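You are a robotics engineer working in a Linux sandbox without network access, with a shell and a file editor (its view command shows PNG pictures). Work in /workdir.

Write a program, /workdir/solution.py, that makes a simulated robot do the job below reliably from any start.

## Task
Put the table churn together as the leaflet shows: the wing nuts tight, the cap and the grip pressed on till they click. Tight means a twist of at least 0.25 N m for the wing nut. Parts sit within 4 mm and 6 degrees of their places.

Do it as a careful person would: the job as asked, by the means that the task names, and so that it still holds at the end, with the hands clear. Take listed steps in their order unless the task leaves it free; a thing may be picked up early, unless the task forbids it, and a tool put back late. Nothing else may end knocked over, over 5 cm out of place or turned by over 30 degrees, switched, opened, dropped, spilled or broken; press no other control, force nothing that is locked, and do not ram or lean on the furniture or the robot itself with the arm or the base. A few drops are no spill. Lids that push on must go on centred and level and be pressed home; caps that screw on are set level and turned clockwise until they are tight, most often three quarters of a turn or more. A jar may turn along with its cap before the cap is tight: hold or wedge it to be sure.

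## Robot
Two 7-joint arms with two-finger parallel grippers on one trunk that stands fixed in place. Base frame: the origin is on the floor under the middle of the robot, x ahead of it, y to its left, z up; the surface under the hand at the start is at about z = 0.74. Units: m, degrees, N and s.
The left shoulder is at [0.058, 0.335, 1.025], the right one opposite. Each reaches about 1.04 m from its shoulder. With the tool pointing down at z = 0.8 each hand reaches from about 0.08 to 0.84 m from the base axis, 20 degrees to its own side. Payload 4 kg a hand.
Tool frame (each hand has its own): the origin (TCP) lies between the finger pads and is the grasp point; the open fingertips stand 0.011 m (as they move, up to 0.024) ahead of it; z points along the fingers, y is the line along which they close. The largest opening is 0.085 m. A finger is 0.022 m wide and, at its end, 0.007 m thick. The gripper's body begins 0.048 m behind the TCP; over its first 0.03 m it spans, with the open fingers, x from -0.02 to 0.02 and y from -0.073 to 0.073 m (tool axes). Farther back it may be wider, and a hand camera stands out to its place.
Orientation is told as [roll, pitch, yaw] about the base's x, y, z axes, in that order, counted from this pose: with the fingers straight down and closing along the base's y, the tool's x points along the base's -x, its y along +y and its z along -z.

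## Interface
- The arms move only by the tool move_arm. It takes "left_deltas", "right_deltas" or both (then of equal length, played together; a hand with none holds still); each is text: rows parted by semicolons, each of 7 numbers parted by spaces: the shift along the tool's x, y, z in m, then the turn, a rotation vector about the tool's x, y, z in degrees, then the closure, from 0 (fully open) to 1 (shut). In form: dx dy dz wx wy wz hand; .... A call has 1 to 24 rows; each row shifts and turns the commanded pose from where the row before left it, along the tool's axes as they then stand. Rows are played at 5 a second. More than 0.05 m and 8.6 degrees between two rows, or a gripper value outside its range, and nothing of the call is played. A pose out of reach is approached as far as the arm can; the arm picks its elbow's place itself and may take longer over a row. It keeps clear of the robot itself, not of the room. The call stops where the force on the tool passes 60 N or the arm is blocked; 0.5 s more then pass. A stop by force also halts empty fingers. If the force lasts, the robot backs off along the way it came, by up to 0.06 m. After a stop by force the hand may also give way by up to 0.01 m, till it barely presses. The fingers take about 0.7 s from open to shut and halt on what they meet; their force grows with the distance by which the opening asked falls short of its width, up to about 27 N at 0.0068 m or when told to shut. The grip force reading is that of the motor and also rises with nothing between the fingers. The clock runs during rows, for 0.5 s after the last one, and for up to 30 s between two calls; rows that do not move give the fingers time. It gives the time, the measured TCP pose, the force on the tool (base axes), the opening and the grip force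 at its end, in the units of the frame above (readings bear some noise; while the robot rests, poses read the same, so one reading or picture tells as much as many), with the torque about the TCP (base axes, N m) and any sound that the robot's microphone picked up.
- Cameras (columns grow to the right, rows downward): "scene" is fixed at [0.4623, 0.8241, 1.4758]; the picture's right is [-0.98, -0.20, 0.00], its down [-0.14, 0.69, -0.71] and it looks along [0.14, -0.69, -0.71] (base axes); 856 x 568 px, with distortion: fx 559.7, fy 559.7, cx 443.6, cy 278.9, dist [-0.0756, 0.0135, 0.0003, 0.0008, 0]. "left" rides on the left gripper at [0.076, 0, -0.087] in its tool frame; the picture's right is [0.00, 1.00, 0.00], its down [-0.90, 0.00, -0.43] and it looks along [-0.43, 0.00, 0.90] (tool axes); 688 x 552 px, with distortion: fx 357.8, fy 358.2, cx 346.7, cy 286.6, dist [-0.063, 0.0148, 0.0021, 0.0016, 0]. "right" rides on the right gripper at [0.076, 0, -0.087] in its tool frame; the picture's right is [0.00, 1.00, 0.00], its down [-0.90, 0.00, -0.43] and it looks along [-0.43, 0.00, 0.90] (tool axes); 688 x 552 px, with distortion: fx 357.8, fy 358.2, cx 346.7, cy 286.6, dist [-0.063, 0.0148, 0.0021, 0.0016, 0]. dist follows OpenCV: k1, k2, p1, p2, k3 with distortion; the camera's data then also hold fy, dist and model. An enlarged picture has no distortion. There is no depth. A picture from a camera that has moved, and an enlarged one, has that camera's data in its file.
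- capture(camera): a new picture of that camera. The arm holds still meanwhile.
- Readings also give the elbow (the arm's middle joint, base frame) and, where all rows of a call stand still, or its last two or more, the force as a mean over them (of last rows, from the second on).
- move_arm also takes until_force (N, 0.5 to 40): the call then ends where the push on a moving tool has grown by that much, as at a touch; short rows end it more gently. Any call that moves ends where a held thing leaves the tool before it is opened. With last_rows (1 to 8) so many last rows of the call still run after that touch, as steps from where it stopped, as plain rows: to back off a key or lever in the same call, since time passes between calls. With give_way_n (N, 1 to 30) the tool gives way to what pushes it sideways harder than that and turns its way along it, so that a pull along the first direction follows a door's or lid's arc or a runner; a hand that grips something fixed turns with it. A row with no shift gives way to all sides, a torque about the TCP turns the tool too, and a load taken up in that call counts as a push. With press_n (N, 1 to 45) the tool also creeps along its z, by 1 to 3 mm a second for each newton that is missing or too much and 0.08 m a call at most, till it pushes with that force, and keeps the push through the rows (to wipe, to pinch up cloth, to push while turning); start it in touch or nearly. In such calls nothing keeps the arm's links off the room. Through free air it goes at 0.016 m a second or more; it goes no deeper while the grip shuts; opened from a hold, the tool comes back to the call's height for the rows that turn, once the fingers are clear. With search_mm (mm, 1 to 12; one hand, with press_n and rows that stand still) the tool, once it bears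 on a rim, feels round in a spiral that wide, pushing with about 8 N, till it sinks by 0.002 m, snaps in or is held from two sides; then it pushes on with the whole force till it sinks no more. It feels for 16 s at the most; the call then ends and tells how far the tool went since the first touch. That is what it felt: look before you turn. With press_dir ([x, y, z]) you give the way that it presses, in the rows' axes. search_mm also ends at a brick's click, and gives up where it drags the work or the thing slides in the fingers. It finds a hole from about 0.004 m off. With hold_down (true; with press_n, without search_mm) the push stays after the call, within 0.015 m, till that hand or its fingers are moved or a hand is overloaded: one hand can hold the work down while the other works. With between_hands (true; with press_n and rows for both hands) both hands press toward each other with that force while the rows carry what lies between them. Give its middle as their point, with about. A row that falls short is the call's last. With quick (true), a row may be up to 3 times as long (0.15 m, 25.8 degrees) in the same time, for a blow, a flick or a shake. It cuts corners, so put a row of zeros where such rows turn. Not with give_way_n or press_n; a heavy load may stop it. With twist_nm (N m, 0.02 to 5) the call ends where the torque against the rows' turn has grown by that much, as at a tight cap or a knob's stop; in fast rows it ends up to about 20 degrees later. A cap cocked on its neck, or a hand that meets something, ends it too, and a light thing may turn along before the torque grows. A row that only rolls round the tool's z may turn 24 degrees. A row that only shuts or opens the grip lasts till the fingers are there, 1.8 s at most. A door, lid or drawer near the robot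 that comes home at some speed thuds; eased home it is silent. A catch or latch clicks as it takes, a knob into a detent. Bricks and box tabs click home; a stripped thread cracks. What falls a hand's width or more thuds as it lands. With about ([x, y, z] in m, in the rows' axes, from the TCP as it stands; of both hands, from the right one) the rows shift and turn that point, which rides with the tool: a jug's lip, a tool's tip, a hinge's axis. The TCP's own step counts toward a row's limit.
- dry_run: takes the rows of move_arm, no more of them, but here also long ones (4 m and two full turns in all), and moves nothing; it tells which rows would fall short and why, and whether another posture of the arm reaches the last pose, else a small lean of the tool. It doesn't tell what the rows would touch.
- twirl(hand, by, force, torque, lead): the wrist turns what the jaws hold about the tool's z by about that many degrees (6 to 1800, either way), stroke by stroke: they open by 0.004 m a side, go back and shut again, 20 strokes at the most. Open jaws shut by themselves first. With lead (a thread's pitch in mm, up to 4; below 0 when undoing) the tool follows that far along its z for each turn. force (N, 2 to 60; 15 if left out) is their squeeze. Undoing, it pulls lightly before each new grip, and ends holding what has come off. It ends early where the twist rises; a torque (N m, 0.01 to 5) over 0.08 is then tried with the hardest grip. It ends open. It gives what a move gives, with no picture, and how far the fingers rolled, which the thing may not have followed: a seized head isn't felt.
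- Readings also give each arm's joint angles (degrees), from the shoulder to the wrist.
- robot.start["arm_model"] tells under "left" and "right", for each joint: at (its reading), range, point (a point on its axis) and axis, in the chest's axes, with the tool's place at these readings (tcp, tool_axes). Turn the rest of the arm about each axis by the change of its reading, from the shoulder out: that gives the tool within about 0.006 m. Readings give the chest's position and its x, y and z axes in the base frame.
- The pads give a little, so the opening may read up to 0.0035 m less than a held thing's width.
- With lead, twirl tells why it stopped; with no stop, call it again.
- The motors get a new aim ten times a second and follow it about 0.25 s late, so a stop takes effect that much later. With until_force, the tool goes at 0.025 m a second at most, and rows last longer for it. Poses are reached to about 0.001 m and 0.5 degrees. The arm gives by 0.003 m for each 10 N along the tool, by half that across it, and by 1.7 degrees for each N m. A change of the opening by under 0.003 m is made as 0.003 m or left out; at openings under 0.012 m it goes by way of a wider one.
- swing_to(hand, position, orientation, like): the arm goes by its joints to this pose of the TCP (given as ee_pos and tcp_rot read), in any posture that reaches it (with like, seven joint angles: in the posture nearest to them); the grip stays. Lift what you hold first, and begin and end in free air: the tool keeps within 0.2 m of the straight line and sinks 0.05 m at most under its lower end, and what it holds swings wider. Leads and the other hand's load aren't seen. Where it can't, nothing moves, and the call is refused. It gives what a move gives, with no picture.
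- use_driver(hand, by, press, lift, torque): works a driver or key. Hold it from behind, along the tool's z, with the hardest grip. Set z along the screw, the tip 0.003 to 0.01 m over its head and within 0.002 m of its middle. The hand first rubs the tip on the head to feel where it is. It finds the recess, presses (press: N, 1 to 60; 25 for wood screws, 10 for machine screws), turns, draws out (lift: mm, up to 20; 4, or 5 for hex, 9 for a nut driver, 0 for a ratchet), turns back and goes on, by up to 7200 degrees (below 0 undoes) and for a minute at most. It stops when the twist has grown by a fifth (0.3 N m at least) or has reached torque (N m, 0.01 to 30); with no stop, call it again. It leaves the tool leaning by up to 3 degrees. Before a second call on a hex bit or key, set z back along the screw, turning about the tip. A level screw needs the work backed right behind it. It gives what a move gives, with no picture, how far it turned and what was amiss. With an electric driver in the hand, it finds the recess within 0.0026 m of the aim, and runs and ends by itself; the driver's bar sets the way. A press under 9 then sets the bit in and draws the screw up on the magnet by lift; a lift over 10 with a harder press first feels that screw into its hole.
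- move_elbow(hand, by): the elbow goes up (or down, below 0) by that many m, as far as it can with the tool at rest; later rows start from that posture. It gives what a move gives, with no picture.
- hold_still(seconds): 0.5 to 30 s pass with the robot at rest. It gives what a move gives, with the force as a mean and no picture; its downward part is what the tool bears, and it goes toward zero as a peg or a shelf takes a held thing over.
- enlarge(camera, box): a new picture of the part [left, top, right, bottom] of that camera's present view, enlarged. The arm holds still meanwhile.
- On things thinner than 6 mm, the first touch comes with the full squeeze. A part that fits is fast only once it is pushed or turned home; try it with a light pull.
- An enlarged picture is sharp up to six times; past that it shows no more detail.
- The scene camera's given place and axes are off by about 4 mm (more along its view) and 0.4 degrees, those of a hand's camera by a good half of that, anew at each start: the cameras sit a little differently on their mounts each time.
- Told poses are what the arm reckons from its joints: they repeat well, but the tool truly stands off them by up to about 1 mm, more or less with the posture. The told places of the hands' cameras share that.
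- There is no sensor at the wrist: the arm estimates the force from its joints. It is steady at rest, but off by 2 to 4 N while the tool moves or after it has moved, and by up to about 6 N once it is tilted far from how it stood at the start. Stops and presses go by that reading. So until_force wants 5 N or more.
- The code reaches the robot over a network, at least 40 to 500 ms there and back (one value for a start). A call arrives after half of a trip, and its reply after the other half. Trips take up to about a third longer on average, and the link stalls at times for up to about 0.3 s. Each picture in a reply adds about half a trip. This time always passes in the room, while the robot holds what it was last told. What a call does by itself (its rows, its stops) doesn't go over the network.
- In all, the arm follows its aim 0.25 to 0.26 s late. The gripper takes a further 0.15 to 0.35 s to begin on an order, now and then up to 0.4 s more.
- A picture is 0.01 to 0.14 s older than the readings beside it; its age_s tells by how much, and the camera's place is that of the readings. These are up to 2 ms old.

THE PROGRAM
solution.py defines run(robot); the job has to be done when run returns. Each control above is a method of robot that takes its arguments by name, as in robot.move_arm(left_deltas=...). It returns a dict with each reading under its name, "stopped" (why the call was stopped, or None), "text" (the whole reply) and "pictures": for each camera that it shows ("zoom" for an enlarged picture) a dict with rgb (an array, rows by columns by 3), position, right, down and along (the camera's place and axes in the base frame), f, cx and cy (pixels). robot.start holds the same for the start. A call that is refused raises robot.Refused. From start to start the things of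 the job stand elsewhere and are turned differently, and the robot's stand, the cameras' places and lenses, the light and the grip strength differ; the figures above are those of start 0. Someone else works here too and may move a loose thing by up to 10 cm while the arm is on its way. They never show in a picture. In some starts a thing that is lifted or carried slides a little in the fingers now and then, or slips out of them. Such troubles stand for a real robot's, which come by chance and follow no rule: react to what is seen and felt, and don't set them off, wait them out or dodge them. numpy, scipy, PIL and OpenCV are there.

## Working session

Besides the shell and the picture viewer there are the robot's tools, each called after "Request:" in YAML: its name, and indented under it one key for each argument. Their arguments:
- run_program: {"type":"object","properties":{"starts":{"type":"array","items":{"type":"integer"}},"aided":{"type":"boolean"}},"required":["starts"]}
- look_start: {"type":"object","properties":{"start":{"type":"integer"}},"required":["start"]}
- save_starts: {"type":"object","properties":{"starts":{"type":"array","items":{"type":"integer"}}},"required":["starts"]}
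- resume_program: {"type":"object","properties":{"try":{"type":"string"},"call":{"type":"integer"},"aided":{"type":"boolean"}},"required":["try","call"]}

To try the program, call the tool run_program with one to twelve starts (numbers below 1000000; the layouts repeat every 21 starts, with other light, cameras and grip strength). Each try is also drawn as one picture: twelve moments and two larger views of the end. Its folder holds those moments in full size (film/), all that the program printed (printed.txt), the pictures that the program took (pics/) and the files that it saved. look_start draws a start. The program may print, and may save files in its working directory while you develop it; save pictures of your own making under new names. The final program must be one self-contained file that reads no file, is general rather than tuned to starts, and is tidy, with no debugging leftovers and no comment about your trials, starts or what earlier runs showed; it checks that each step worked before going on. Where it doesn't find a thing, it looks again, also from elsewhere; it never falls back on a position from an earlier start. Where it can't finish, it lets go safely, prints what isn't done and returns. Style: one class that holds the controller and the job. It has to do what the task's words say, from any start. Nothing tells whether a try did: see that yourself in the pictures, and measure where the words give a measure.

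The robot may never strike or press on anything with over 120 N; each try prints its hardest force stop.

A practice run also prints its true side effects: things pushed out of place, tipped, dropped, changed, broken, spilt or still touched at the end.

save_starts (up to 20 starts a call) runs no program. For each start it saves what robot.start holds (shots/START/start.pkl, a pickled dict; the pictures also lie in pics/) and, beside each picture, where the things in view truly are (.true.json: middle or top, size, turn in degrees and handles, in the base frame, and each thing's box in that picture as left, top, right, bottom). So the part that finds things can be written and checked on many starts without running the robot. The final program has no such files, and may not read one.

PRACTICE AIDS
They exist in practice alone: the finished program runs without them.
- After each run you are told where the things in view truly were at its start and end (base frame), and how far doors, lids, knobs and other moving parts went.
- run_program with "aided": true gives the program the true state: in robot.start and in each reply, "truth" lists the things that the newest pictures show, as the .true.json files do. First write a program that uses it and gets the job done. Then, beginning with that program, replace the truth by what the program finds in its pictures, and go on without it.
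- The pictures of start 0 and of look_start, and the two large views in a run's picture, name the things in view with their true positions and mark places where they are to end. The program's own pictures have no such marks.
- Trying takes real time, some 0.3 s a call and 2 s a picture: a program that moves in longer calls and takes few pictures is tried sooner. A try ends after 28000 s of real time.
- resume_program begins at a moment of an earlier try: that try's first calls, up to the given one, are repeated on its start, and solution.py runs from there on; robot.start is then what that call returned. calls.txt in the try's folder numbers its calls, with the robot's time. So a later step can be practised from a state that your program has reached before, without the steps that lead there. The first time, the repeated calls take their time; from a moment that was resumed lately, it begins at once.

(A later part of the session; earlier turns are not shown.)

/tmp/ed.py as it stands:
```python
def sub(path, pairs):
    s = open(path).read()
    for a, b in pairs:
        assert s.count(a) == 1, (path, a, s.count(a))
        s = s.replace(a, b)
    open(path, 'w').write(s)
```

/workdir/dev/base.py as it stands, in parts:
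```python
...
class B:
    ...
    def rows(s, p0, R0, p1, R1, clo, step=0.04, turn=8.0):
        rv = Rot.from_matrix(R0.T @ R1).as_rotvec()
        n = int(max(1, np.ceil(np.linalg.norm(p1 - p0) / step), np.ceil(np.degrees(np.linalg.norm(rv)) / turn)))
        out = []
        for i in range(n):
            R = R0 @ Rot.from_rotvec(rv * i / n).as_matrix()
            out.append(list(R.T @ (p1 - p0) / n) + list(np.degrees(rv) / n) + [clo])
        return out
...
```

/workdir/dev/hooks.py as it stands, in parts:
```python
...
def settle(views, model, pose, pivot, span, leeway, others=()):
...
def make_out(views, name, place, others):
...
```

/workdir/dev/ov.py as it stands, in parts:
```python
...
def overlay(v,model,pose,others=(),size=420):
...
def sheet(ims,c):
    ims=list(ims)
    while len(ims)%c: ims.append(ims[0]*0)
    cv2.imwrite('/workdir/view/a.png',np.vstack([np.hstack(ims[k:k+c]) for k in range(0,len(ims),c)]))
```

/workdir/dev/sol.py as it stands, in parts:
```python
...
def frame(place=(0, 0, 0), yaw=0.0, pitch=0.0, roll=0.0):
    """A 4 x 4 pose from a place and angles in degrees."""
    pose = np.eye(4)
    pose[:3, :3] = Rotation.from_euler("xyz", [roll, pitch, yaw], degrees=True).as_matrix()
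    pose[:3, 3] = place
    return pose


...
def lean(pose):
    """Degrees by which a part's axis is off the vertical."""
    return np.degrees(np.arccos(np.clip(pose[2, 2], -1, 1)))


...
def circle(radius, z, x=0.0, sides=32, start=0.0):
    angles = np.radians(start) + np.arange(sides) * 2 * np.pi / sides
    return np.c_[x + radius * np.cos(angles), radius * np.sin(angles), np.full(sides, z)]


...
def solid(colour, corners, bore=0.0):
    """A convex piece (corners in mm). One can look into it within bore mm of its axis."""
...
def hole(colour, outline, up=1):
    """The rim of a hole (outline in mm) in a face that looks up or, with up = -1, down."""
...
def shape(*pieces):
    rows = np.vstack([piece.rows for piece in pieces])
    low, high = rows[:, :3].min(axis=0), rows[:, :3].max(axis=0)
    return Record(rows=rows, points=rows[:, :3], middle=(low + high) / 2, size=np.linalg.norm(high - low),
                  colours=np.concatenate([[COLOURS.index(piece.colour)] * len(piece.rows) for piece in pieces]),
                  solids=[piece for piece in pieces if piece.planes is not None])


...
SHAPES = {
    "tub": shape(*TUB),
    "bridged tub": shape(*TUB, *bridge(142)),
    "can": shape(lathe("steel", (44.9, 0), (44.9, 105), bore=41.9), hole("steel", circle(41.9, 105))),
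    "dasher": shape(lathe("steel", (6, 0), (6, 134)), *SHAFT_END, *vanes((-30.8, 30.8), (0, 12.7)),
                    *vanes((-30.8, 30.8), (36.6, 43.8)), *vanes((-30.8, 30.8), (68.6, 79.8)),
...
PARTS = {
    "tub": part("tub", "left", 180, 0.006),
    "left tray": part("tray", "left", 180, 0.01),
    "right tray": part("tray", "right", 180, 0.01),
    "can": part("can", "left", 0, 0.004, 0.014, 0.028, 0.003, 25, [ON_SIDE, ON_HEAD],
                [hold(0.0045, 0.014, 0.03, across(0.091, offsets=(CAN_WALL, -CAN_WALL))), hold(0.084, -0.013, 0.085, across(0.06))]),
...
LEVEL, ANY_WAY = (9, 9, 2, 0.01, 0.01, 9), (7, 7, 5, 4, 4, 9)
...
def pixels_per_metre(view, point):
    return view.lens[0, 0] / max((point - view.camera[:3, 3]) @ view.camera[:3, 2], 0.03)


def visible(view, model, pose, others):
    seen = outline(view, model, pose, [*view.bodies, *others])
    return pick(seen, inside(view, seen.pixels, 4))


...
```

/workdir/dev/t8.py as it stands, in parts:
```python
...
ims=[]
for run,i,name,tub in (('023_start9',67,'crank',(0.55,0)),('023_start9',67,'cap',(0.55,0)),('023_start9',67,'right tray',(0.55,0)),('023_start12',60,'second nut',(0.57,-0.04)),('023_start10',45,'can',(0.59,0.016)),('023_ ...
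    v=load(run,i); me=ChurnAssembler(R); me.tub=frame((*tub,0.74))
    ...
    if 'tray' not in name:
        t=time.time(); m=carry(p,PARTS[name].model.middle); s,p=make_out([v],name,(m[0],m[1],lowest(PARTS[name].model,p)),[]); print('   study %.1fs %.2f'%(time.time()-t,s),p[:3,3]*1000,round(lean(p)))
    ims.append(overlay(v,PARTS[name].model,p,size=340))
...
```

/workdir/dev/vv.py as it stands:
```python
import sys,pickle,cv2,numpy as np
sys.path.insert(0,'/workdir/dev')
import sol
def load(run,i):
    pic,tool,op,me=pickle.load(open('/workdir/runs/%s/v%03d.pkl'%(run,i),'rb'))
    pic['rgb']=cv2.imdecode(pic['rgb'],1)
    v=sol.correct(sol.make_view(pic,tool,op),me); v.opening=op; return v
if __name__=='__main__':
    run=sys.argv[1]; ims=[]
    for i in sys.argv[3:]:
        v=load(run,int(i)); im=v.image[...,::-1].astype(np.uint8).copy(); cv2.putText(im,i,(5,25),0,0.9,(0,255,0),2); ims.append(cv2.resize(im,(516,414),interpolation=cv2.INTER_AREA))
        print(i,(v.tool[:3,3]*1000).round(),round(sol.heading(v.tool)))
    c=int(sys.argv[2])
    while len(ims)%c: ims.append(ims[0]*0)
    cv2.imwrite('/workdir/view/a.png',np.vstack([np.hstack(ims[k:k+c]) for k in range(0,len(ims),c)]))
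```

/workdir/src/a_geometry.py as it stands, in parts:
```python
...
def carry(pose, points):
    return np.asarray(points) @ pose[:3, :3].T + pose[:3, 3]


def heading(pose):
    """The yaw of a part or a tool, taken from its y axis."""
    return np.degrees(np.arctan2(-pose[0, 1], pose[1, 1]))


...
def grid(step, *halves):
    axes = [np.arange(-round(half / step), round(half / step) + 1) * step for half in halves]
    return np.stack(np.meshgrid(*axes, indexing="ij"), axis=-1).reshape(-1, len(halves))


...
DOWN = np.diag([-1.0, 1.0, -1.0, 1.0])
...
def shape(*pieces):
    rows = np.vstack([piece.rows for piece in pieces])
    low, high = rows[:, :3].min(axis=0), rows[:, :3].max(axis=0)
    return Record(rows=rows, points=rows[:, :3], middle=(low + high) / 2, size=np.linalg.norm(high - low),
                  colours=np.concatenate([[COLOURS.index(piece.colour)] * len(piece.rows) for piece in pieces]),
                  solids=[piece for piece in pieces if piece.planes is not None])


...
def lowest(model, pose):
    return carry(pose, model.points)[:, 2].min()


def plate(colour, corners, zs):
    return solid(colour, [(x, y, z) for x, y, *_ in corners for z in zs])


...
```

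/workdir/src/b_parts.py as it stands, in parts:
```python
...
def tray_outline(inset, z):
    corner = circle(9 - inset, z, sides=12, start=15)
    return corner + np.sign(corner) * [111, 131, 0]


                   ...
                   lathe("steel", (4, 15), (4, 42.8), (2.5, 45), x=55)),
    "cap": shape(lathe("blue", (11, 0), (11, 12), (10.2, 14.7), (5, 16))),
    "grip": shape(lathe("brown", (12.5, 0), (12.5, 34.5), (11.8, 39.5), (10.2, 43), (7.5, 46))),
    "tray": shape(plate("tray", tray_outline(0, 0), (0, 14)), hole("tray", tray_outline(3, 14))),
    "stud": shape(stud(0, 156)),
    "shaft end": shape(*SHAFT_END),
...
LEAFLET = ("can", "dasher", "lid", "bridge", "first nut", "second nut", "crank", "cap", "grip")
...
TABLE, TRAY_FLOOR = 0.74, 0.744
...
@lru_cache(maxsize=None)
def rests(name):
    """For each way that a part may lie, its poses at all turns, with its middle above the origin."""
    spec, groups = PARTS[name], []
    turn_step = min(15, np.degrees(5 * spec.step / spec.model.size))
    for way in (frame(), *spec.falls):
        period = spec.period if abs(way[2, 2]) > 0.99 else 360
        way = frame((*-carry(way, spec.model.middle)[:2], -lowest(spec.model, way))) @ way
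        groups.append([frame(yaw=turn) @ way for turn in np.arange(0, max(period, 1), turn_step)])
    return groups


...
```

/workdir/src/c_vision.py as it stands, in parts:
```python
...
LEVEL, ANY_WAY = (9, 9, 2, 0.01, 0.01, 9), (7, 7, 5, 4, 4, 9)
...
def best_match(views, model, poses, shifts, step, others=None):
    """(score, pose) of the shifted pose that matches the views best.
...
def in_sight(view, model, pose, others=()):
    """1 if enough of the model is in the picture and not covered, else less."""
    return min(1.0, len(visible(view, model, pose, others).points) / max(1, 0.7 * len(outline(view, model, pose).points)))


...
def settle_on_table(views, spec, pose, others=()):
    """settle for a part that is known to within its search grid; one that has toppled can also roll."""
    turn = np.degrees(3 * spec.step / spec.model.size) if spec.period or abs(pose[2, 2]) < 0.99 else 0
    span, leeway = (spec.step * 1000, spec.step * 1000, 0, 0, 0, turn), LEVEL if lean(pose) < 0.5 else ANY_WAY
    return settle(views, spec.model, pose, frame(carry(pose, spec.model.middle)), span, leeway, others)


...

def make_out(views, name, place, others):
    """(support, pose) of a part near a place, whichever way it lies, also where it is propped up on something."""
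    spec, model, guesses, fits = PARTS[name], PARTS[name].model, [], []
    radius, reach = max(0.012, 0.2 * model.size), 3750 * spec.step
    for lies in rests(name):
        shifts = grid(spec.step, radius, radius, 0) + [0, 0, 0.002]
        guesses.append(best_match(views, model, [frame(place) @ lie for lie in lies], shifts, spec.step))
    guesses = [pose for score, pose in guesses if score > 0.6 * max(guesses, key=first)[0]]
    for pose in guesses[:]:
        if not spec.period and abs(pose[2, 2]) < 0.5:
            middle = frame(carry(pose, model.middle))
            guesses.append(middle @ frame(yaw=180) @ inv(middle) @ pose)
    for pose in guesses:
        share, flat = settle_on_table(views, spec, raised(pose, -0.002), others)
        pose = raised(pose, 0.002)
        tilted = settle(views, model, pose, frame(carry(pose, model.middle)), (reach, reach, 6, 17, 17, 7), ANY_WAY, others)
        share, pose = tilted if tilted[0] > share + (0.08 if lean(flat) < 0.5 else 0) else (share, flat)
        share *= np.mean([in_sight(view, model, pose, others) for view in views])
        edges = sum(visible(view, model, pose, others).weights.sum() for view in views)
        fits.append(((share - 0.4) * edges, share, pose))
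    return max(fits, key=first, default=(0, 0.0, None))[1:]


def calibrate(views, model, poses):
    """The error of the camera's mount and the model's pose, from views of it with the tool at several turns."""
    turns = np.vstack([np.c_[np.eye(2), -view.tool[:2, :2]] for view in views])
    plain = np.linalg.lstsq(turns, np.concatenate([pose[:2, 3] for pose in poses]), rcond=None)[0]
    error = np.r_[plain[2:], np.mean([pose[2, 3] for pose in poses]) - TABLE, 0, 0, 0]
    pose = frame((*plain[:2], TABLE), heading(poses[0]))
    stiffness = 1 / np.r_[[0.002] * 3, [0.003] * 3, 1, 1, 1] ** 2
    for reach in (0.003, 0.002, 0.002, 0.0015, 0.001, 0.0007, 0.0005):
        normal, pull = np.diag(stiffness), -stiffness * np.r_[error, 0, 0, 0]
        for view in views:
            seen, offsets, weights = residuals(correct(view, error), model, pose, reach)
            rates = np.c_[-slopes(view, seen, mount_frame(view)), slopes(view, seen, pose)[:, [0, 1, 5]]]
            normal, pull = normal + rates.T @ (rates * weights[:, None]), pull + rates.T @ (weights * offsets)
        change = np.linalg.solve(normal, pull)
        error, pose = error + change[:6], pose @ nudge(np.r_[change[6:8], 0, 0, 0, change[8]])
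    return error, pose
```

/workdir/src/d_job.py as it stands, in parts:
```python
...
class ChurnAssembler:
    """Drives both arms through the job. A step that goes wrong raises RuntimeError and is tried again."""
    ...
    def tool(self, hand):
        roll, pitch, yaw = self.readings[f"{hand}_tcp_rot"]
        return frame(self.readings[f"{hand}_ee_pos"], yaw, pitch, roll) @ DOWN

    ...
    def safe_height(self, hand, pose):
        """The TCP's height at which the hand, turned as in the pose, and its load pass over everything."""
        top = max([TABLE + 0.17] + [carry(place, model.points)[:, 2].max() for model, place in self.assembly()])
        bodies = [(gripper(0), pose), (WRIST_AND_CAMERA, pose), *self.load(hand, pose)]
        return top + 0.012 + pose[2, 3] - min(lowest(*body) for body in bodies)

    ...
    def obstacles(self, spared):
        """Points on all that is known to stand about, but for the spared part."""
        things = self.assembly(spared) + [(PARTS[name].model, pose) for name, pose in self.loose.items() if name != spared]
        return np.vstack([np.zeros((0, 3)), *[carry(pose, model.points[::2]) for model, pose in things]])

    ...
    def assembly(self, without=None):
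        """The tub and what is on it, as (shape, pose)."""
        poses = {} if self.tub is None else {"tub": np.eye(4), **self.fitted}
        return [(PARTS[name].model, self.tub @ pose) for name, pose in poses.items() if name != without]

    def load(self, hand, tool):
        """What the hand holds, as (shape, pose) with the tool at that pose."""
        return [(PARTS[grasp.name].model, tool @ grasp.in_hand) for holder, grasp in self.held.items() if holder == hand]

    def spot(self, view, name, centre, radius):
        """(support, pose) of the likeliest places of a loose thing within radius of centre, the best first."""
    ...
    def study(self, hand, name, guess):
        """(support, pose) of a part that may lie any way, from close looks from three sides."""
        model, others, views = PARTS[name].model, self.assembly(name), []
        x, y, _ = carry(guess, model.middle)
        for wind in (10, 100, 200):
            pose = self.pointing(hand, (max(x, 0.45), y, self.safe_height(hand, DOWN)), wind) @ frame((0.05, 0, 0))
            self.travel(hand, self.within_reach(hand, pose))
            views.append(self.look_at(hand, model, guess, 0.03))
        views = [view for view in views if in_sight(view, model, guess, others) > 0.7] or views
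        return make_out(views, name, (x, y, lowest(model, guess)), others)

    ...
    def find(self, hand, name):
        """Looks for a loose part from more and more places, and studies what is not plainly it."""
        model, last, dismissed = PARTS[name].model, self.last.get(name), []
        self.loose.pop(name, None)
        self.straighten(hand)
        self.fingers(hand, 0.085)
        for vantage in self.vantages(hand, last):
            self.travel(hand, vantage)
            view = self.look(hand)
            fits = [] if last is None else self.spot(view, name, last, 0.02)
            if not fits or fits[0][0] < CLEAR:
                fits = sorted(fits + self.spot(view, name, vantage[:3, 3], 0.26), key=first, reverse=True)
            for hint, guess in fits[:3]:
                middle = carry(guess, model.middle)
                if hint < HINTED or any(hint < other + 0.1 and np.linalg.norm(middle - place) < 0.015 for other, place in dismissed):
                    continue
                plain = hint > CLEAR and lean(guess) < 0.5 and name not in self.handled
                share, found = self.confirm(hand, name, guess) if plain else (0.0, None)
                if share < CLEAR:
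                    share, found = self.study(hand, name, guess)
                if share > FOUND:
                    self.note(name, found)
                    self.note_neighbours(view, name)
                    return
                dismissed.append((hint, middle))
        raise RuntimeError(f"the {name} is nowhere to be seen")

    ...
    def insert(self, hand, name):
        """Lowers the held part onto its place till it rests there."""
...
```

View /workdir/view/a.png

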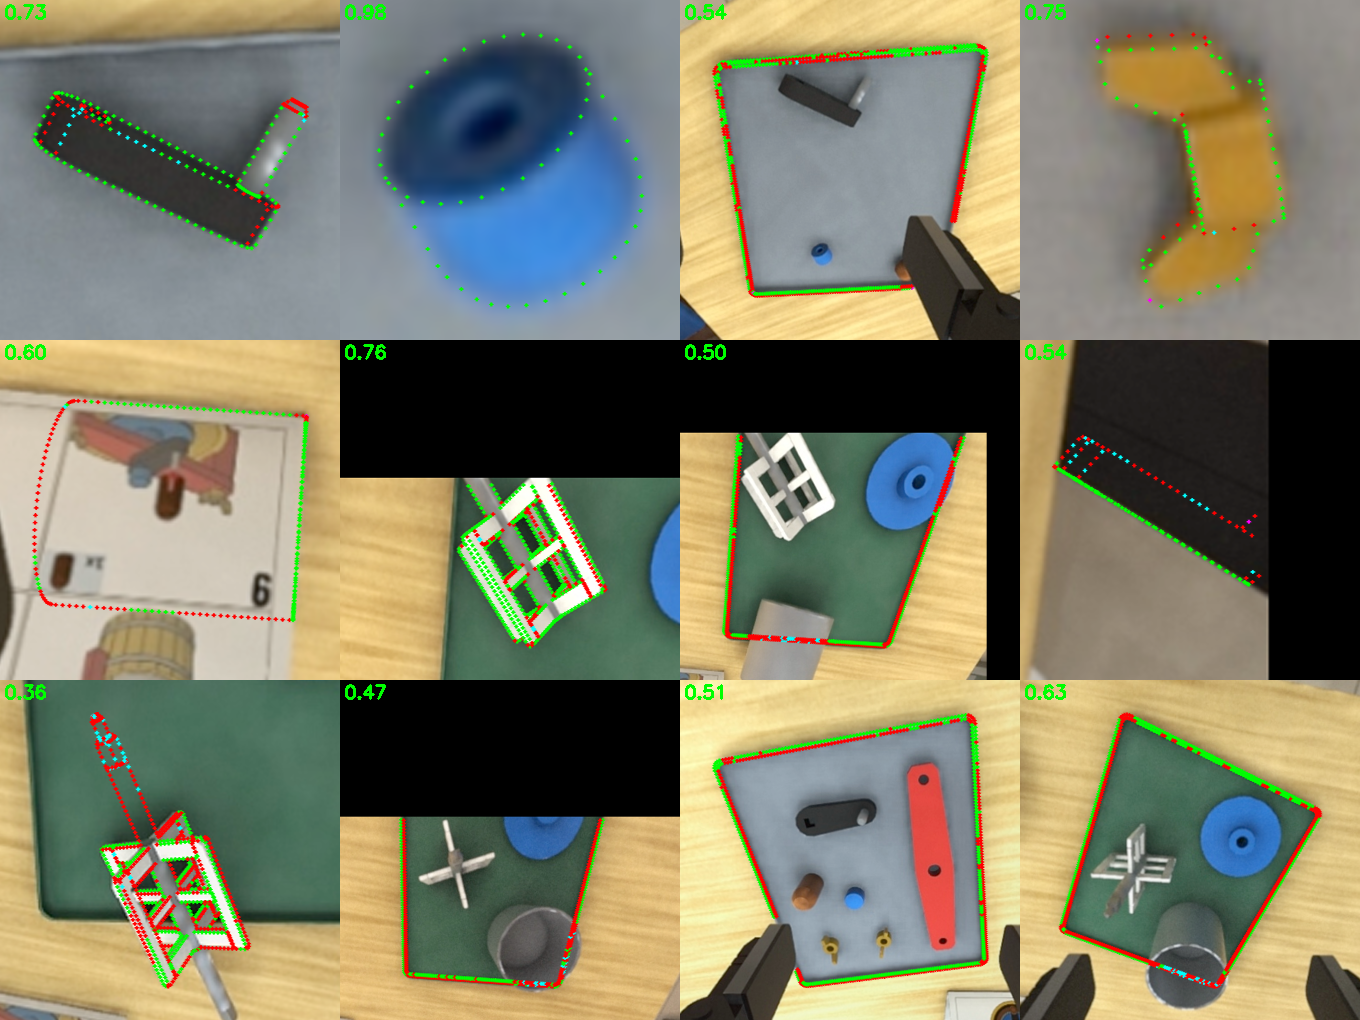

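```bash
cd /workdir; cat > dev/t9.py <<'EOF'
import sys,time; sys.path.insert(0,'/workdir/dev')
from ov import *
np.set_printoptions(precision=1,suppress=True)
class R: start={}; Refused=KeyError
ims=[]
v=load('023_start10',45); me=ChurnAssembler(R); me.tub=frame((0.59,0.016,0.74))
fits=me.spot(v,'can',(0.76,0.29),0.05); print([('%.2f'%s,p[:3,3]*1000,round(lean(p))) for s,p in fits[:4]])
ims.append(overlay(v,PARTS['can'].model,fits[0][1],size=450))
s,p=make_out([v],'can',(0.76,0.29,0.743),[]); print(s,p[:3,3],lean(p)); ims.append(overlay(v,PARTS['can'].model,p,size=450))
v=load('023_start14',124); ims.append(cv2.resize(v.image[...,::-1].astype(np.uint8),(450,450)))
import re
for run,key in (('023_start9','crank'),('023_start7','crank'),('023_start9','can')):
    i=int(re.findall(r'fit#\d+ v(\d+) %s '%key,open('runs/%s/printed.txt'%run).read())[0]); v=load(run,i)
    me=ChurnAssembler(R); me.tub=frame((0.55,0.0,0.74)); w=load(run,i-1); name='left tray' if key=='can' else 'right tray'
    s,p=me.spot(w,name,w.tool[:3,3],0.2)[0]
    im=v.image[...,::-1].astype(np.uint8).copy()
    for q in visible(v,SHAPES['tray'],p,()).pixels: cv2.circle(im,(int(q.real),int(q.imag)),2,(0,0,255),-1)
    ims.append(cv2.resize(im[:,:552],(450,450))); print(run,i,pixels_per_metre(v,p[:3,3])*450/552/1000)
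sheet(ims,3)
EOF
python3 dev/t9.py
```

```text
[('0.37', array([714.7, 310.3, 789.3]), 89), ('0.20', array([700.2, 306.9, 790.5]), 91), ('0.15', array([764.5, 302.8, 846.9]), 180), ('0.14', array([740.5, 297.6, 742.8]), 0)]
0.7500025000576055 [0.8 0.3 0.8] 101.75130227756856
023_start9 65 4.512042854252265
023_start7 67 4.542763243640728
023_start9 16 2.6627565901775907
```

View /workdir/view/a.png

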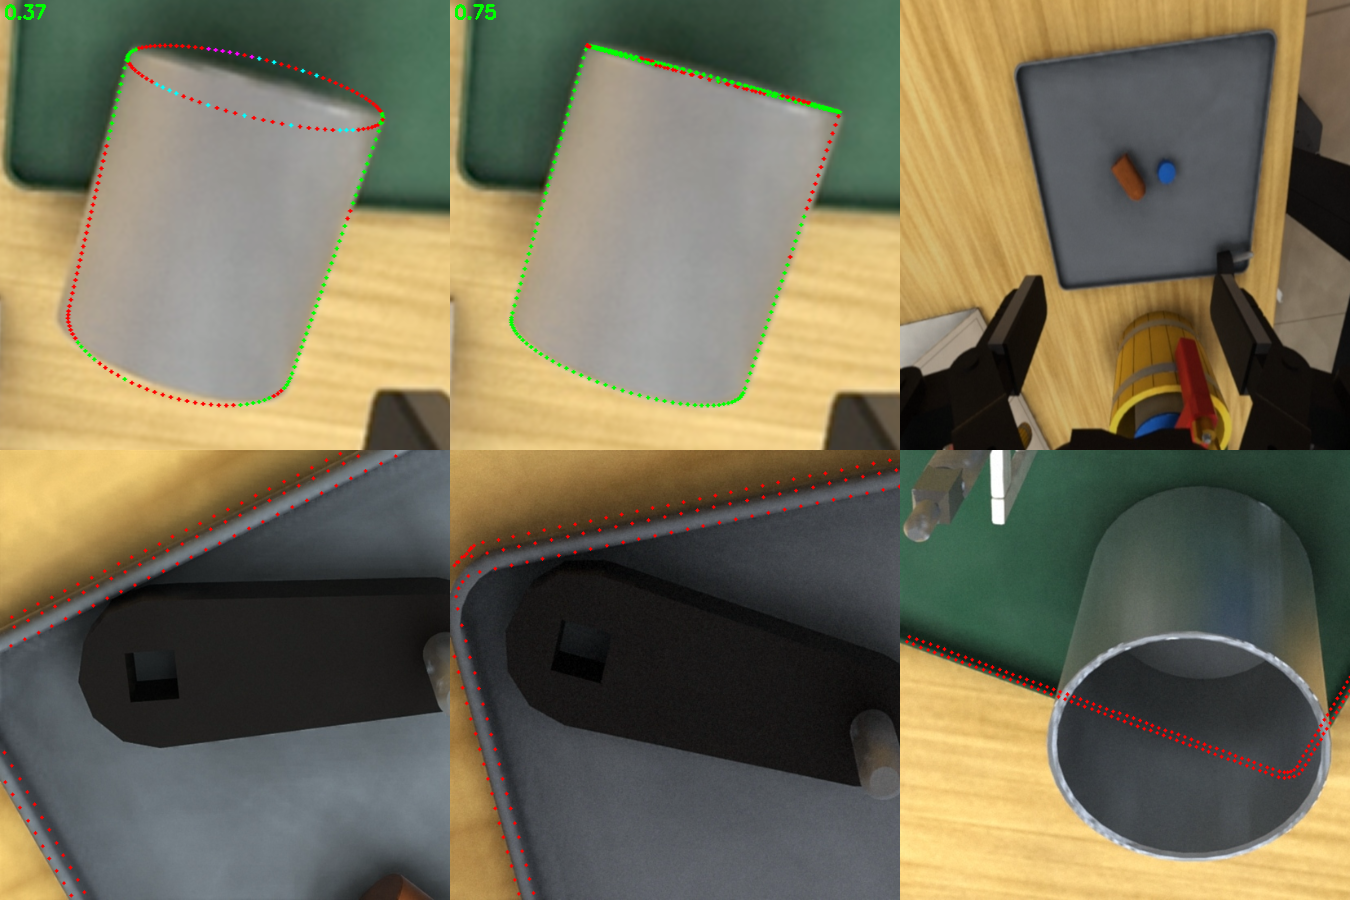

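```bash
cd /workdir; cat > dev/t9.py <<'EOF'
import sys,time; sys.path.insert(0,'/workdir/dev')
from ov import *
np.set_printoptions(precision=1,suppress=True)
class R: start={}; Refused=KeyError
cases=[]
for run,i,name in (('023_start9',67,'right tray'),('023_start10',45,'left tray'),('023_start16',14,'left tray'),('023_start20',40,'right tray'),('023_start9',15,'left tray'),('023_start14',124,'right tray'),('023_start9',40,'right tray')):
    v=load(run,i); me=ChurnAssembler(R); me.tub=frame((0.55,0,0.74)); cases.append((v,me.spot(v,name,v.tool[:3,3],0.26)[0][1]))
def ol(inset,z,r=9):
    c=circle(r-inset,z,sides=12,start=15); return c+np.sign(c)*[120-r,140-r,0]
for top,bot,inner,zi,out in ((14,0,3,14,0),(12,0,4,12,0),(12,2,4,12,0),(12,2,3,12,0),(12,2,5,12,0),(12,2,None,0,0),(12,4,None,0,0),(12,0,None,0,0),(12,2,None,0,-0.5),(12,2,None,0,0.5),(12,2,4,12,0.5),(12,2,3.5,12,0.5)):
    pieces=[solid('tray',np.vstack([ol(bot+out,0),ol(out,top)]))]+([hole('tray',ol(inner+out,zi))] if inner else [])
    m=shape(*pieces); res=[settle([v],m,p,frame(p[:3,3]),(3,3,0,0,0,0),LEVEL) for v,p in cases]
    print(top,bot,inner,out,' '.join('%.2f/%.1f'%(s,p[2,3]*1000-740) for s,p in res))
EOF
python3 dev/t9.py
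```

```text
14 0 3 0 0.58/-1.7 0.50/-2.0 0.53/-1.9 0.50/-0.7 0.63/-1.9 0.54/0.7 0.57/-1.3
12 0 4 0 0.61/-1.0 0.51/-0.1 0.54/-0.1 0.78/-1.4 0.58/-0.9 0.58/-0.6 0.68/-1.2
12 2 4 0 0.67/-0.8 0.46/0.1 0.54/-0.1 0.78/-1.4 0.57/-0.0 0.58/-0.6 0.67/-1.6
12 2 3 0 0.72/-0.4 0.46/0.1 0.53/-0.1 0.63/-1.3 0.63/-0.0 0.71/-0.5 0.69/-1.1
12 2 5 0 0.75/-0.7 0.50/-0.1 0.59/-0.9 0.74/-0.8 0.59/-0.1 0.65/-0.8 0.69/-0.8
12 2 None 0 0.92/-0.7 0.77/0.1 0.78/-0.1 0.91/-1.3 0.84/-0.1 0.87/-0.6 0.85/-1.4
12 4 None 0 0.92/-0.7 0.77/0.1 0.78/-0.1 0.91/-1.3 0.84/-0.1 0.87/-0.6 0.85/-1.4
12 0 None 0 0.79/-0.9 0.81/-0.2 0.78/-0.1 0.92/-2.0 0.84/-0.1 0.87/-0.6 0.85/-1.4
12 2 None -0.5 0.92/-1.7 0.75/-1.3 0.78/-1.5 0.81/-1.8 0.84/-1.4 0.88/-1.7 0.81/-2.0
12 2 None 0.5 0.87/0.1 0.77/1.3 0.78/1.3 0.93/-0.5 0.84/1.3 0.86/0.2 0.90/-1.1
12 2 4 0.5 0.58/0.5 0.46/1.4 0.53/1.2 0.78/-0.6 0.57/1.3 0.57/0.5 0.68/-0.2
12 2 3.5 0.5 0.62/0.8 0.47/1.4 0.53/1.3 0.58/0.2 0.60/1.3 0.68/0.6 0.66/-0.2
```

```bash
cd /workdir; python3 - <<'EOF'
import sys; sys.path.insert(0,'/workdir/dev')
from ed import sub
sub('src/a_geometry.py', [
('''    low, high = rows[:, :3].min(axis=0), rows[:, :3].max(axis=0)
    return Record(rows=rows, points=rows[:, :3], middle=(low + high) / 2, size=np.linalg.norm(high - low),''',
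'''    return Record(rows=rows, points=rows[:, :3], middle=rows[:, :3].mean(axis=0), size=np.linalg.norm(np.ptp(rows[:, :3], axis=0)),'''),
])
sub('src/b_parts.py', [
('''    "tray": shape(plate("tray", tray_outline(0, 0), (0, 14)), hole("tray", tray_outline(3, 14))),
''', '''    "tray": shape(solid("tray", np.vstack([tray_outline(2, 0), tray_outline(0, 12)]))),
    "tray rim": shape(hole("tray", tray_outline(0, 14)), hole("tray", tray_outline(4, 14))),
'''),
('(10.2, 14.7), (5, 16))),', '(10.2, 14.7), (5, 16)), hole("blue", circle(3.3, 0), -1)),'),
('(10.2, 43), (7.5, 46))),', '(10.2, 43), (7.5, 46)), hole("brown", circle(4.4, 0), -1)),'),
('''def rests(name):
    """For each way that a part may lie, its poses at all turns, with its middle above the origin."""
    spec, groups = PARTS[name], []
    turn_step = min(15, np.degrees(5 * spec.step / spec.model.size))
    for way in (frame(), *spec.falls):
        period = spec.period if abs(way[2, 2]) > 0.99 else 360
        way = frame((*-carry(way, spec.model.middle)[:2], -lowest(spec.model, way))) @ way
        groups.append([frame(yaw=turn) @ way for turn in np.arange(0, max(period, 1), turn_step)])
    return groups
''', '''def rests(name, propped=0):
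    """For each way that a part may lie, its poses at all turns, with its middle above the origin.

    propped tells by how many degrees something under it may tilt it."""
    spec, groups = PARTS[name], []
    turn_step = min(15, np.degrees(5 * spec.step / spec.model.size))
    for way in (frame(), *spec.falls):
        period = spec.period if abs(way[2, 2]) > 0.99 else 360
        ways = [frame(pitch=pitch, roll=roll) @ way for pitch, roll in grid(turn_step, propped, propped)]
        ways = [frame((*-carry(way, spec.model.middle)[:2], -lowest(spec.model, way))) @ way for way in ways]
        groups.append([frame(yaw=turn) @ way for turn in np.arange(0, max(period, 1), turn_step) for way in ways])
    return groups
'''),
])
s = open('src/c_vision.py').read()
a, b = s.index('def make_out('), s.index('def calibrate(')
s = s[:a] + '''def make_out(views, name, place, others):
    """(support, pose) of a part near a place, whichever way it lies, also where it is propped up on something.

    Of poses that fit alike, that counts which accounts for more edges."""
    spec, model, guesses, fits = PARTS[name], PARTS[name].model, [], []
    radius, reach = max(0.012, 0.2 * model.size), 3750 * spec.step
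    for lies in rests(name, 13):
        for sector in np.array_split(frame(place) @ np.array(lies), 4):
            guesses.append(best_match(views, model, sector, grid(spec.step, radius, radius, 0), spec.step))
    for _, pose in sorted(guesses, key=first, reverse=True)[:6]:
        share, pose = settle(views, model, pose, frame(carry(pose, model.middle)), (reach, reach, 6, 7, 7, 5), ANY_WAY, others)
        if lean(pose) < 12:
            flat = settle_on_table(views, spec, frame((*pose[:2, 3], place[2]), heading(pose)), others)
            share, pose = flat if flat[0] > share - 0.08 else (share, pose)
        share *= np.mean([in_sight(view, model, pose, others) for view in views])
        edges = sum(visible(view, model, pose, others).weights.sum() for view in views)
        fits.append(((share - 0.4) * edges, share, pose))
    return max(fits, key=first)[1:]


''' + s[b:]
open('src/c_vision.py', 'w').write(s)
sub('src/d_job.py', [
('''        things = self.assembly(spared) + [(PARTS[name].model, pose) for name, pose in self.loose.items() if name != spared]
''', '''        things = self.assembly(spared) + [(PARTS[name].model if name in LEAFLET else SHAPES["tray rim"], pose)
                                          for name, pose in self.loose.items() if name != spared]
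'''),
('(max(x, 0.45), y, self.safe_height(hand, DOWN)), wind) @ frame((0.05', '(max(x, 0.45), y, max(0.97, self.safe_height(hand, DOWN))), wind) @ frame((0.05'),
('(x, y, lowest(model, guess)), others)', '(x, y, TABLE + 0.003), others)'),
('''            for hint, guess in fits[:3]:
''', '''            for hint, guess in fits[:6]:
'''),
('np.linalg.norm(middle - place) < 0.015', 'np.linalg.norm(middle - place) < 0.2 * model.size'),
])
EOF
python3 dev/build.py dev drop; sed -i "s/lowest(PARTS\[name\].model,p))/0.743)/; s/'can',(0.59,0.016))/'can',(0.9,0.1))/" dev/t8.py; python3 dev/t8.py
```

```text
023_start9 crank 1.7s [('0.74', array([ 529.8, -389.5,  756.5]), 90), ('0.74', array([ 529.8, -389.5,  756.5]), 90)]
   study 2.8s 0.75 [ 529.8 -389.5  756.4] 90
023_start9 cap 0.3s [('0.68', array([ 713.3, -441.3,  742.8]), 0), ('0.18', array([ 742.5, -647.2,  743. ]), 0)]
   study 0.3s 0.91 [ 714.  -443.3  744.5] 21
023_start9 right tray 0.8s [('0.91', array([ 649.3, -383.8,  739.2]), 0), ('0.91', array([ 649.3, -383.8,  739.2]), 0)]
023_start12 second nut 9.6s [('0.73', array([ 635.3, -427.8,  753. ]), 91), ('0.64', array([ 637.2, -428.4,  752. ]), 91)]
   study 2.1s 0.74 [ 635.3 -427.8  752.7] 91
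023_start10 can 1.9s [('0.42', array([875.5, 130.2, 788. ]), 90), ('0.41', array([873.9, 342.6, 788.8]), 91)]
   study 3.2s 0.71 [883.9 140.7 778.4] 89
023_start10 dasher 7.1s [('0.74', array([621.4, 296.5, 772.5]), 90), ('0.73', array([621.4, 296.4, 772.3]), 90)]
   study 14.9s 0.68 [567.  236.8 774.6] 91
023_start10 left tray 0.6s [('0.74', array([625.3, 335.4, 740.2]), 0), ('0.43', array([726.7, 346.5, 740. ]), 0)]
023_start14 crank 4.3s [('0.42', array([ 287.3, -140.3,  756.7]), 90), ('0.42', array([ 339.1, -180.7,  764.5]), 157)]
   study 2.7s 0.42 [ 286.8 -139.9  763.5] 90
018_start3 dasher 8.2s [('0.34', array([771.7, 115.3, 773.9]), 91), ('0.34', array([624.4, 304. , 773.3]), 90)]
   study 14.4s 0.37 [774.4   5.1 767.8] 80
023_start16 left tray 0.7s [('0.70', array([498.1, 310.4, 740. ]), 0), ('0.46', array([459.5, 307.4, 740.1]), 0)]
023_start20 right tray 0.7s [('0.82', array([ 659.3, -320.3,  739. ]), 0), ('0.82', array([ 659.3, -320.3,  739. ]), 0)]
023_start9 left tray 0.8s [('0.84', array([660.1, 260.6, 740. ]), 0), ('0.46', array([635.6, 246. , 740.7]), 0)]
```

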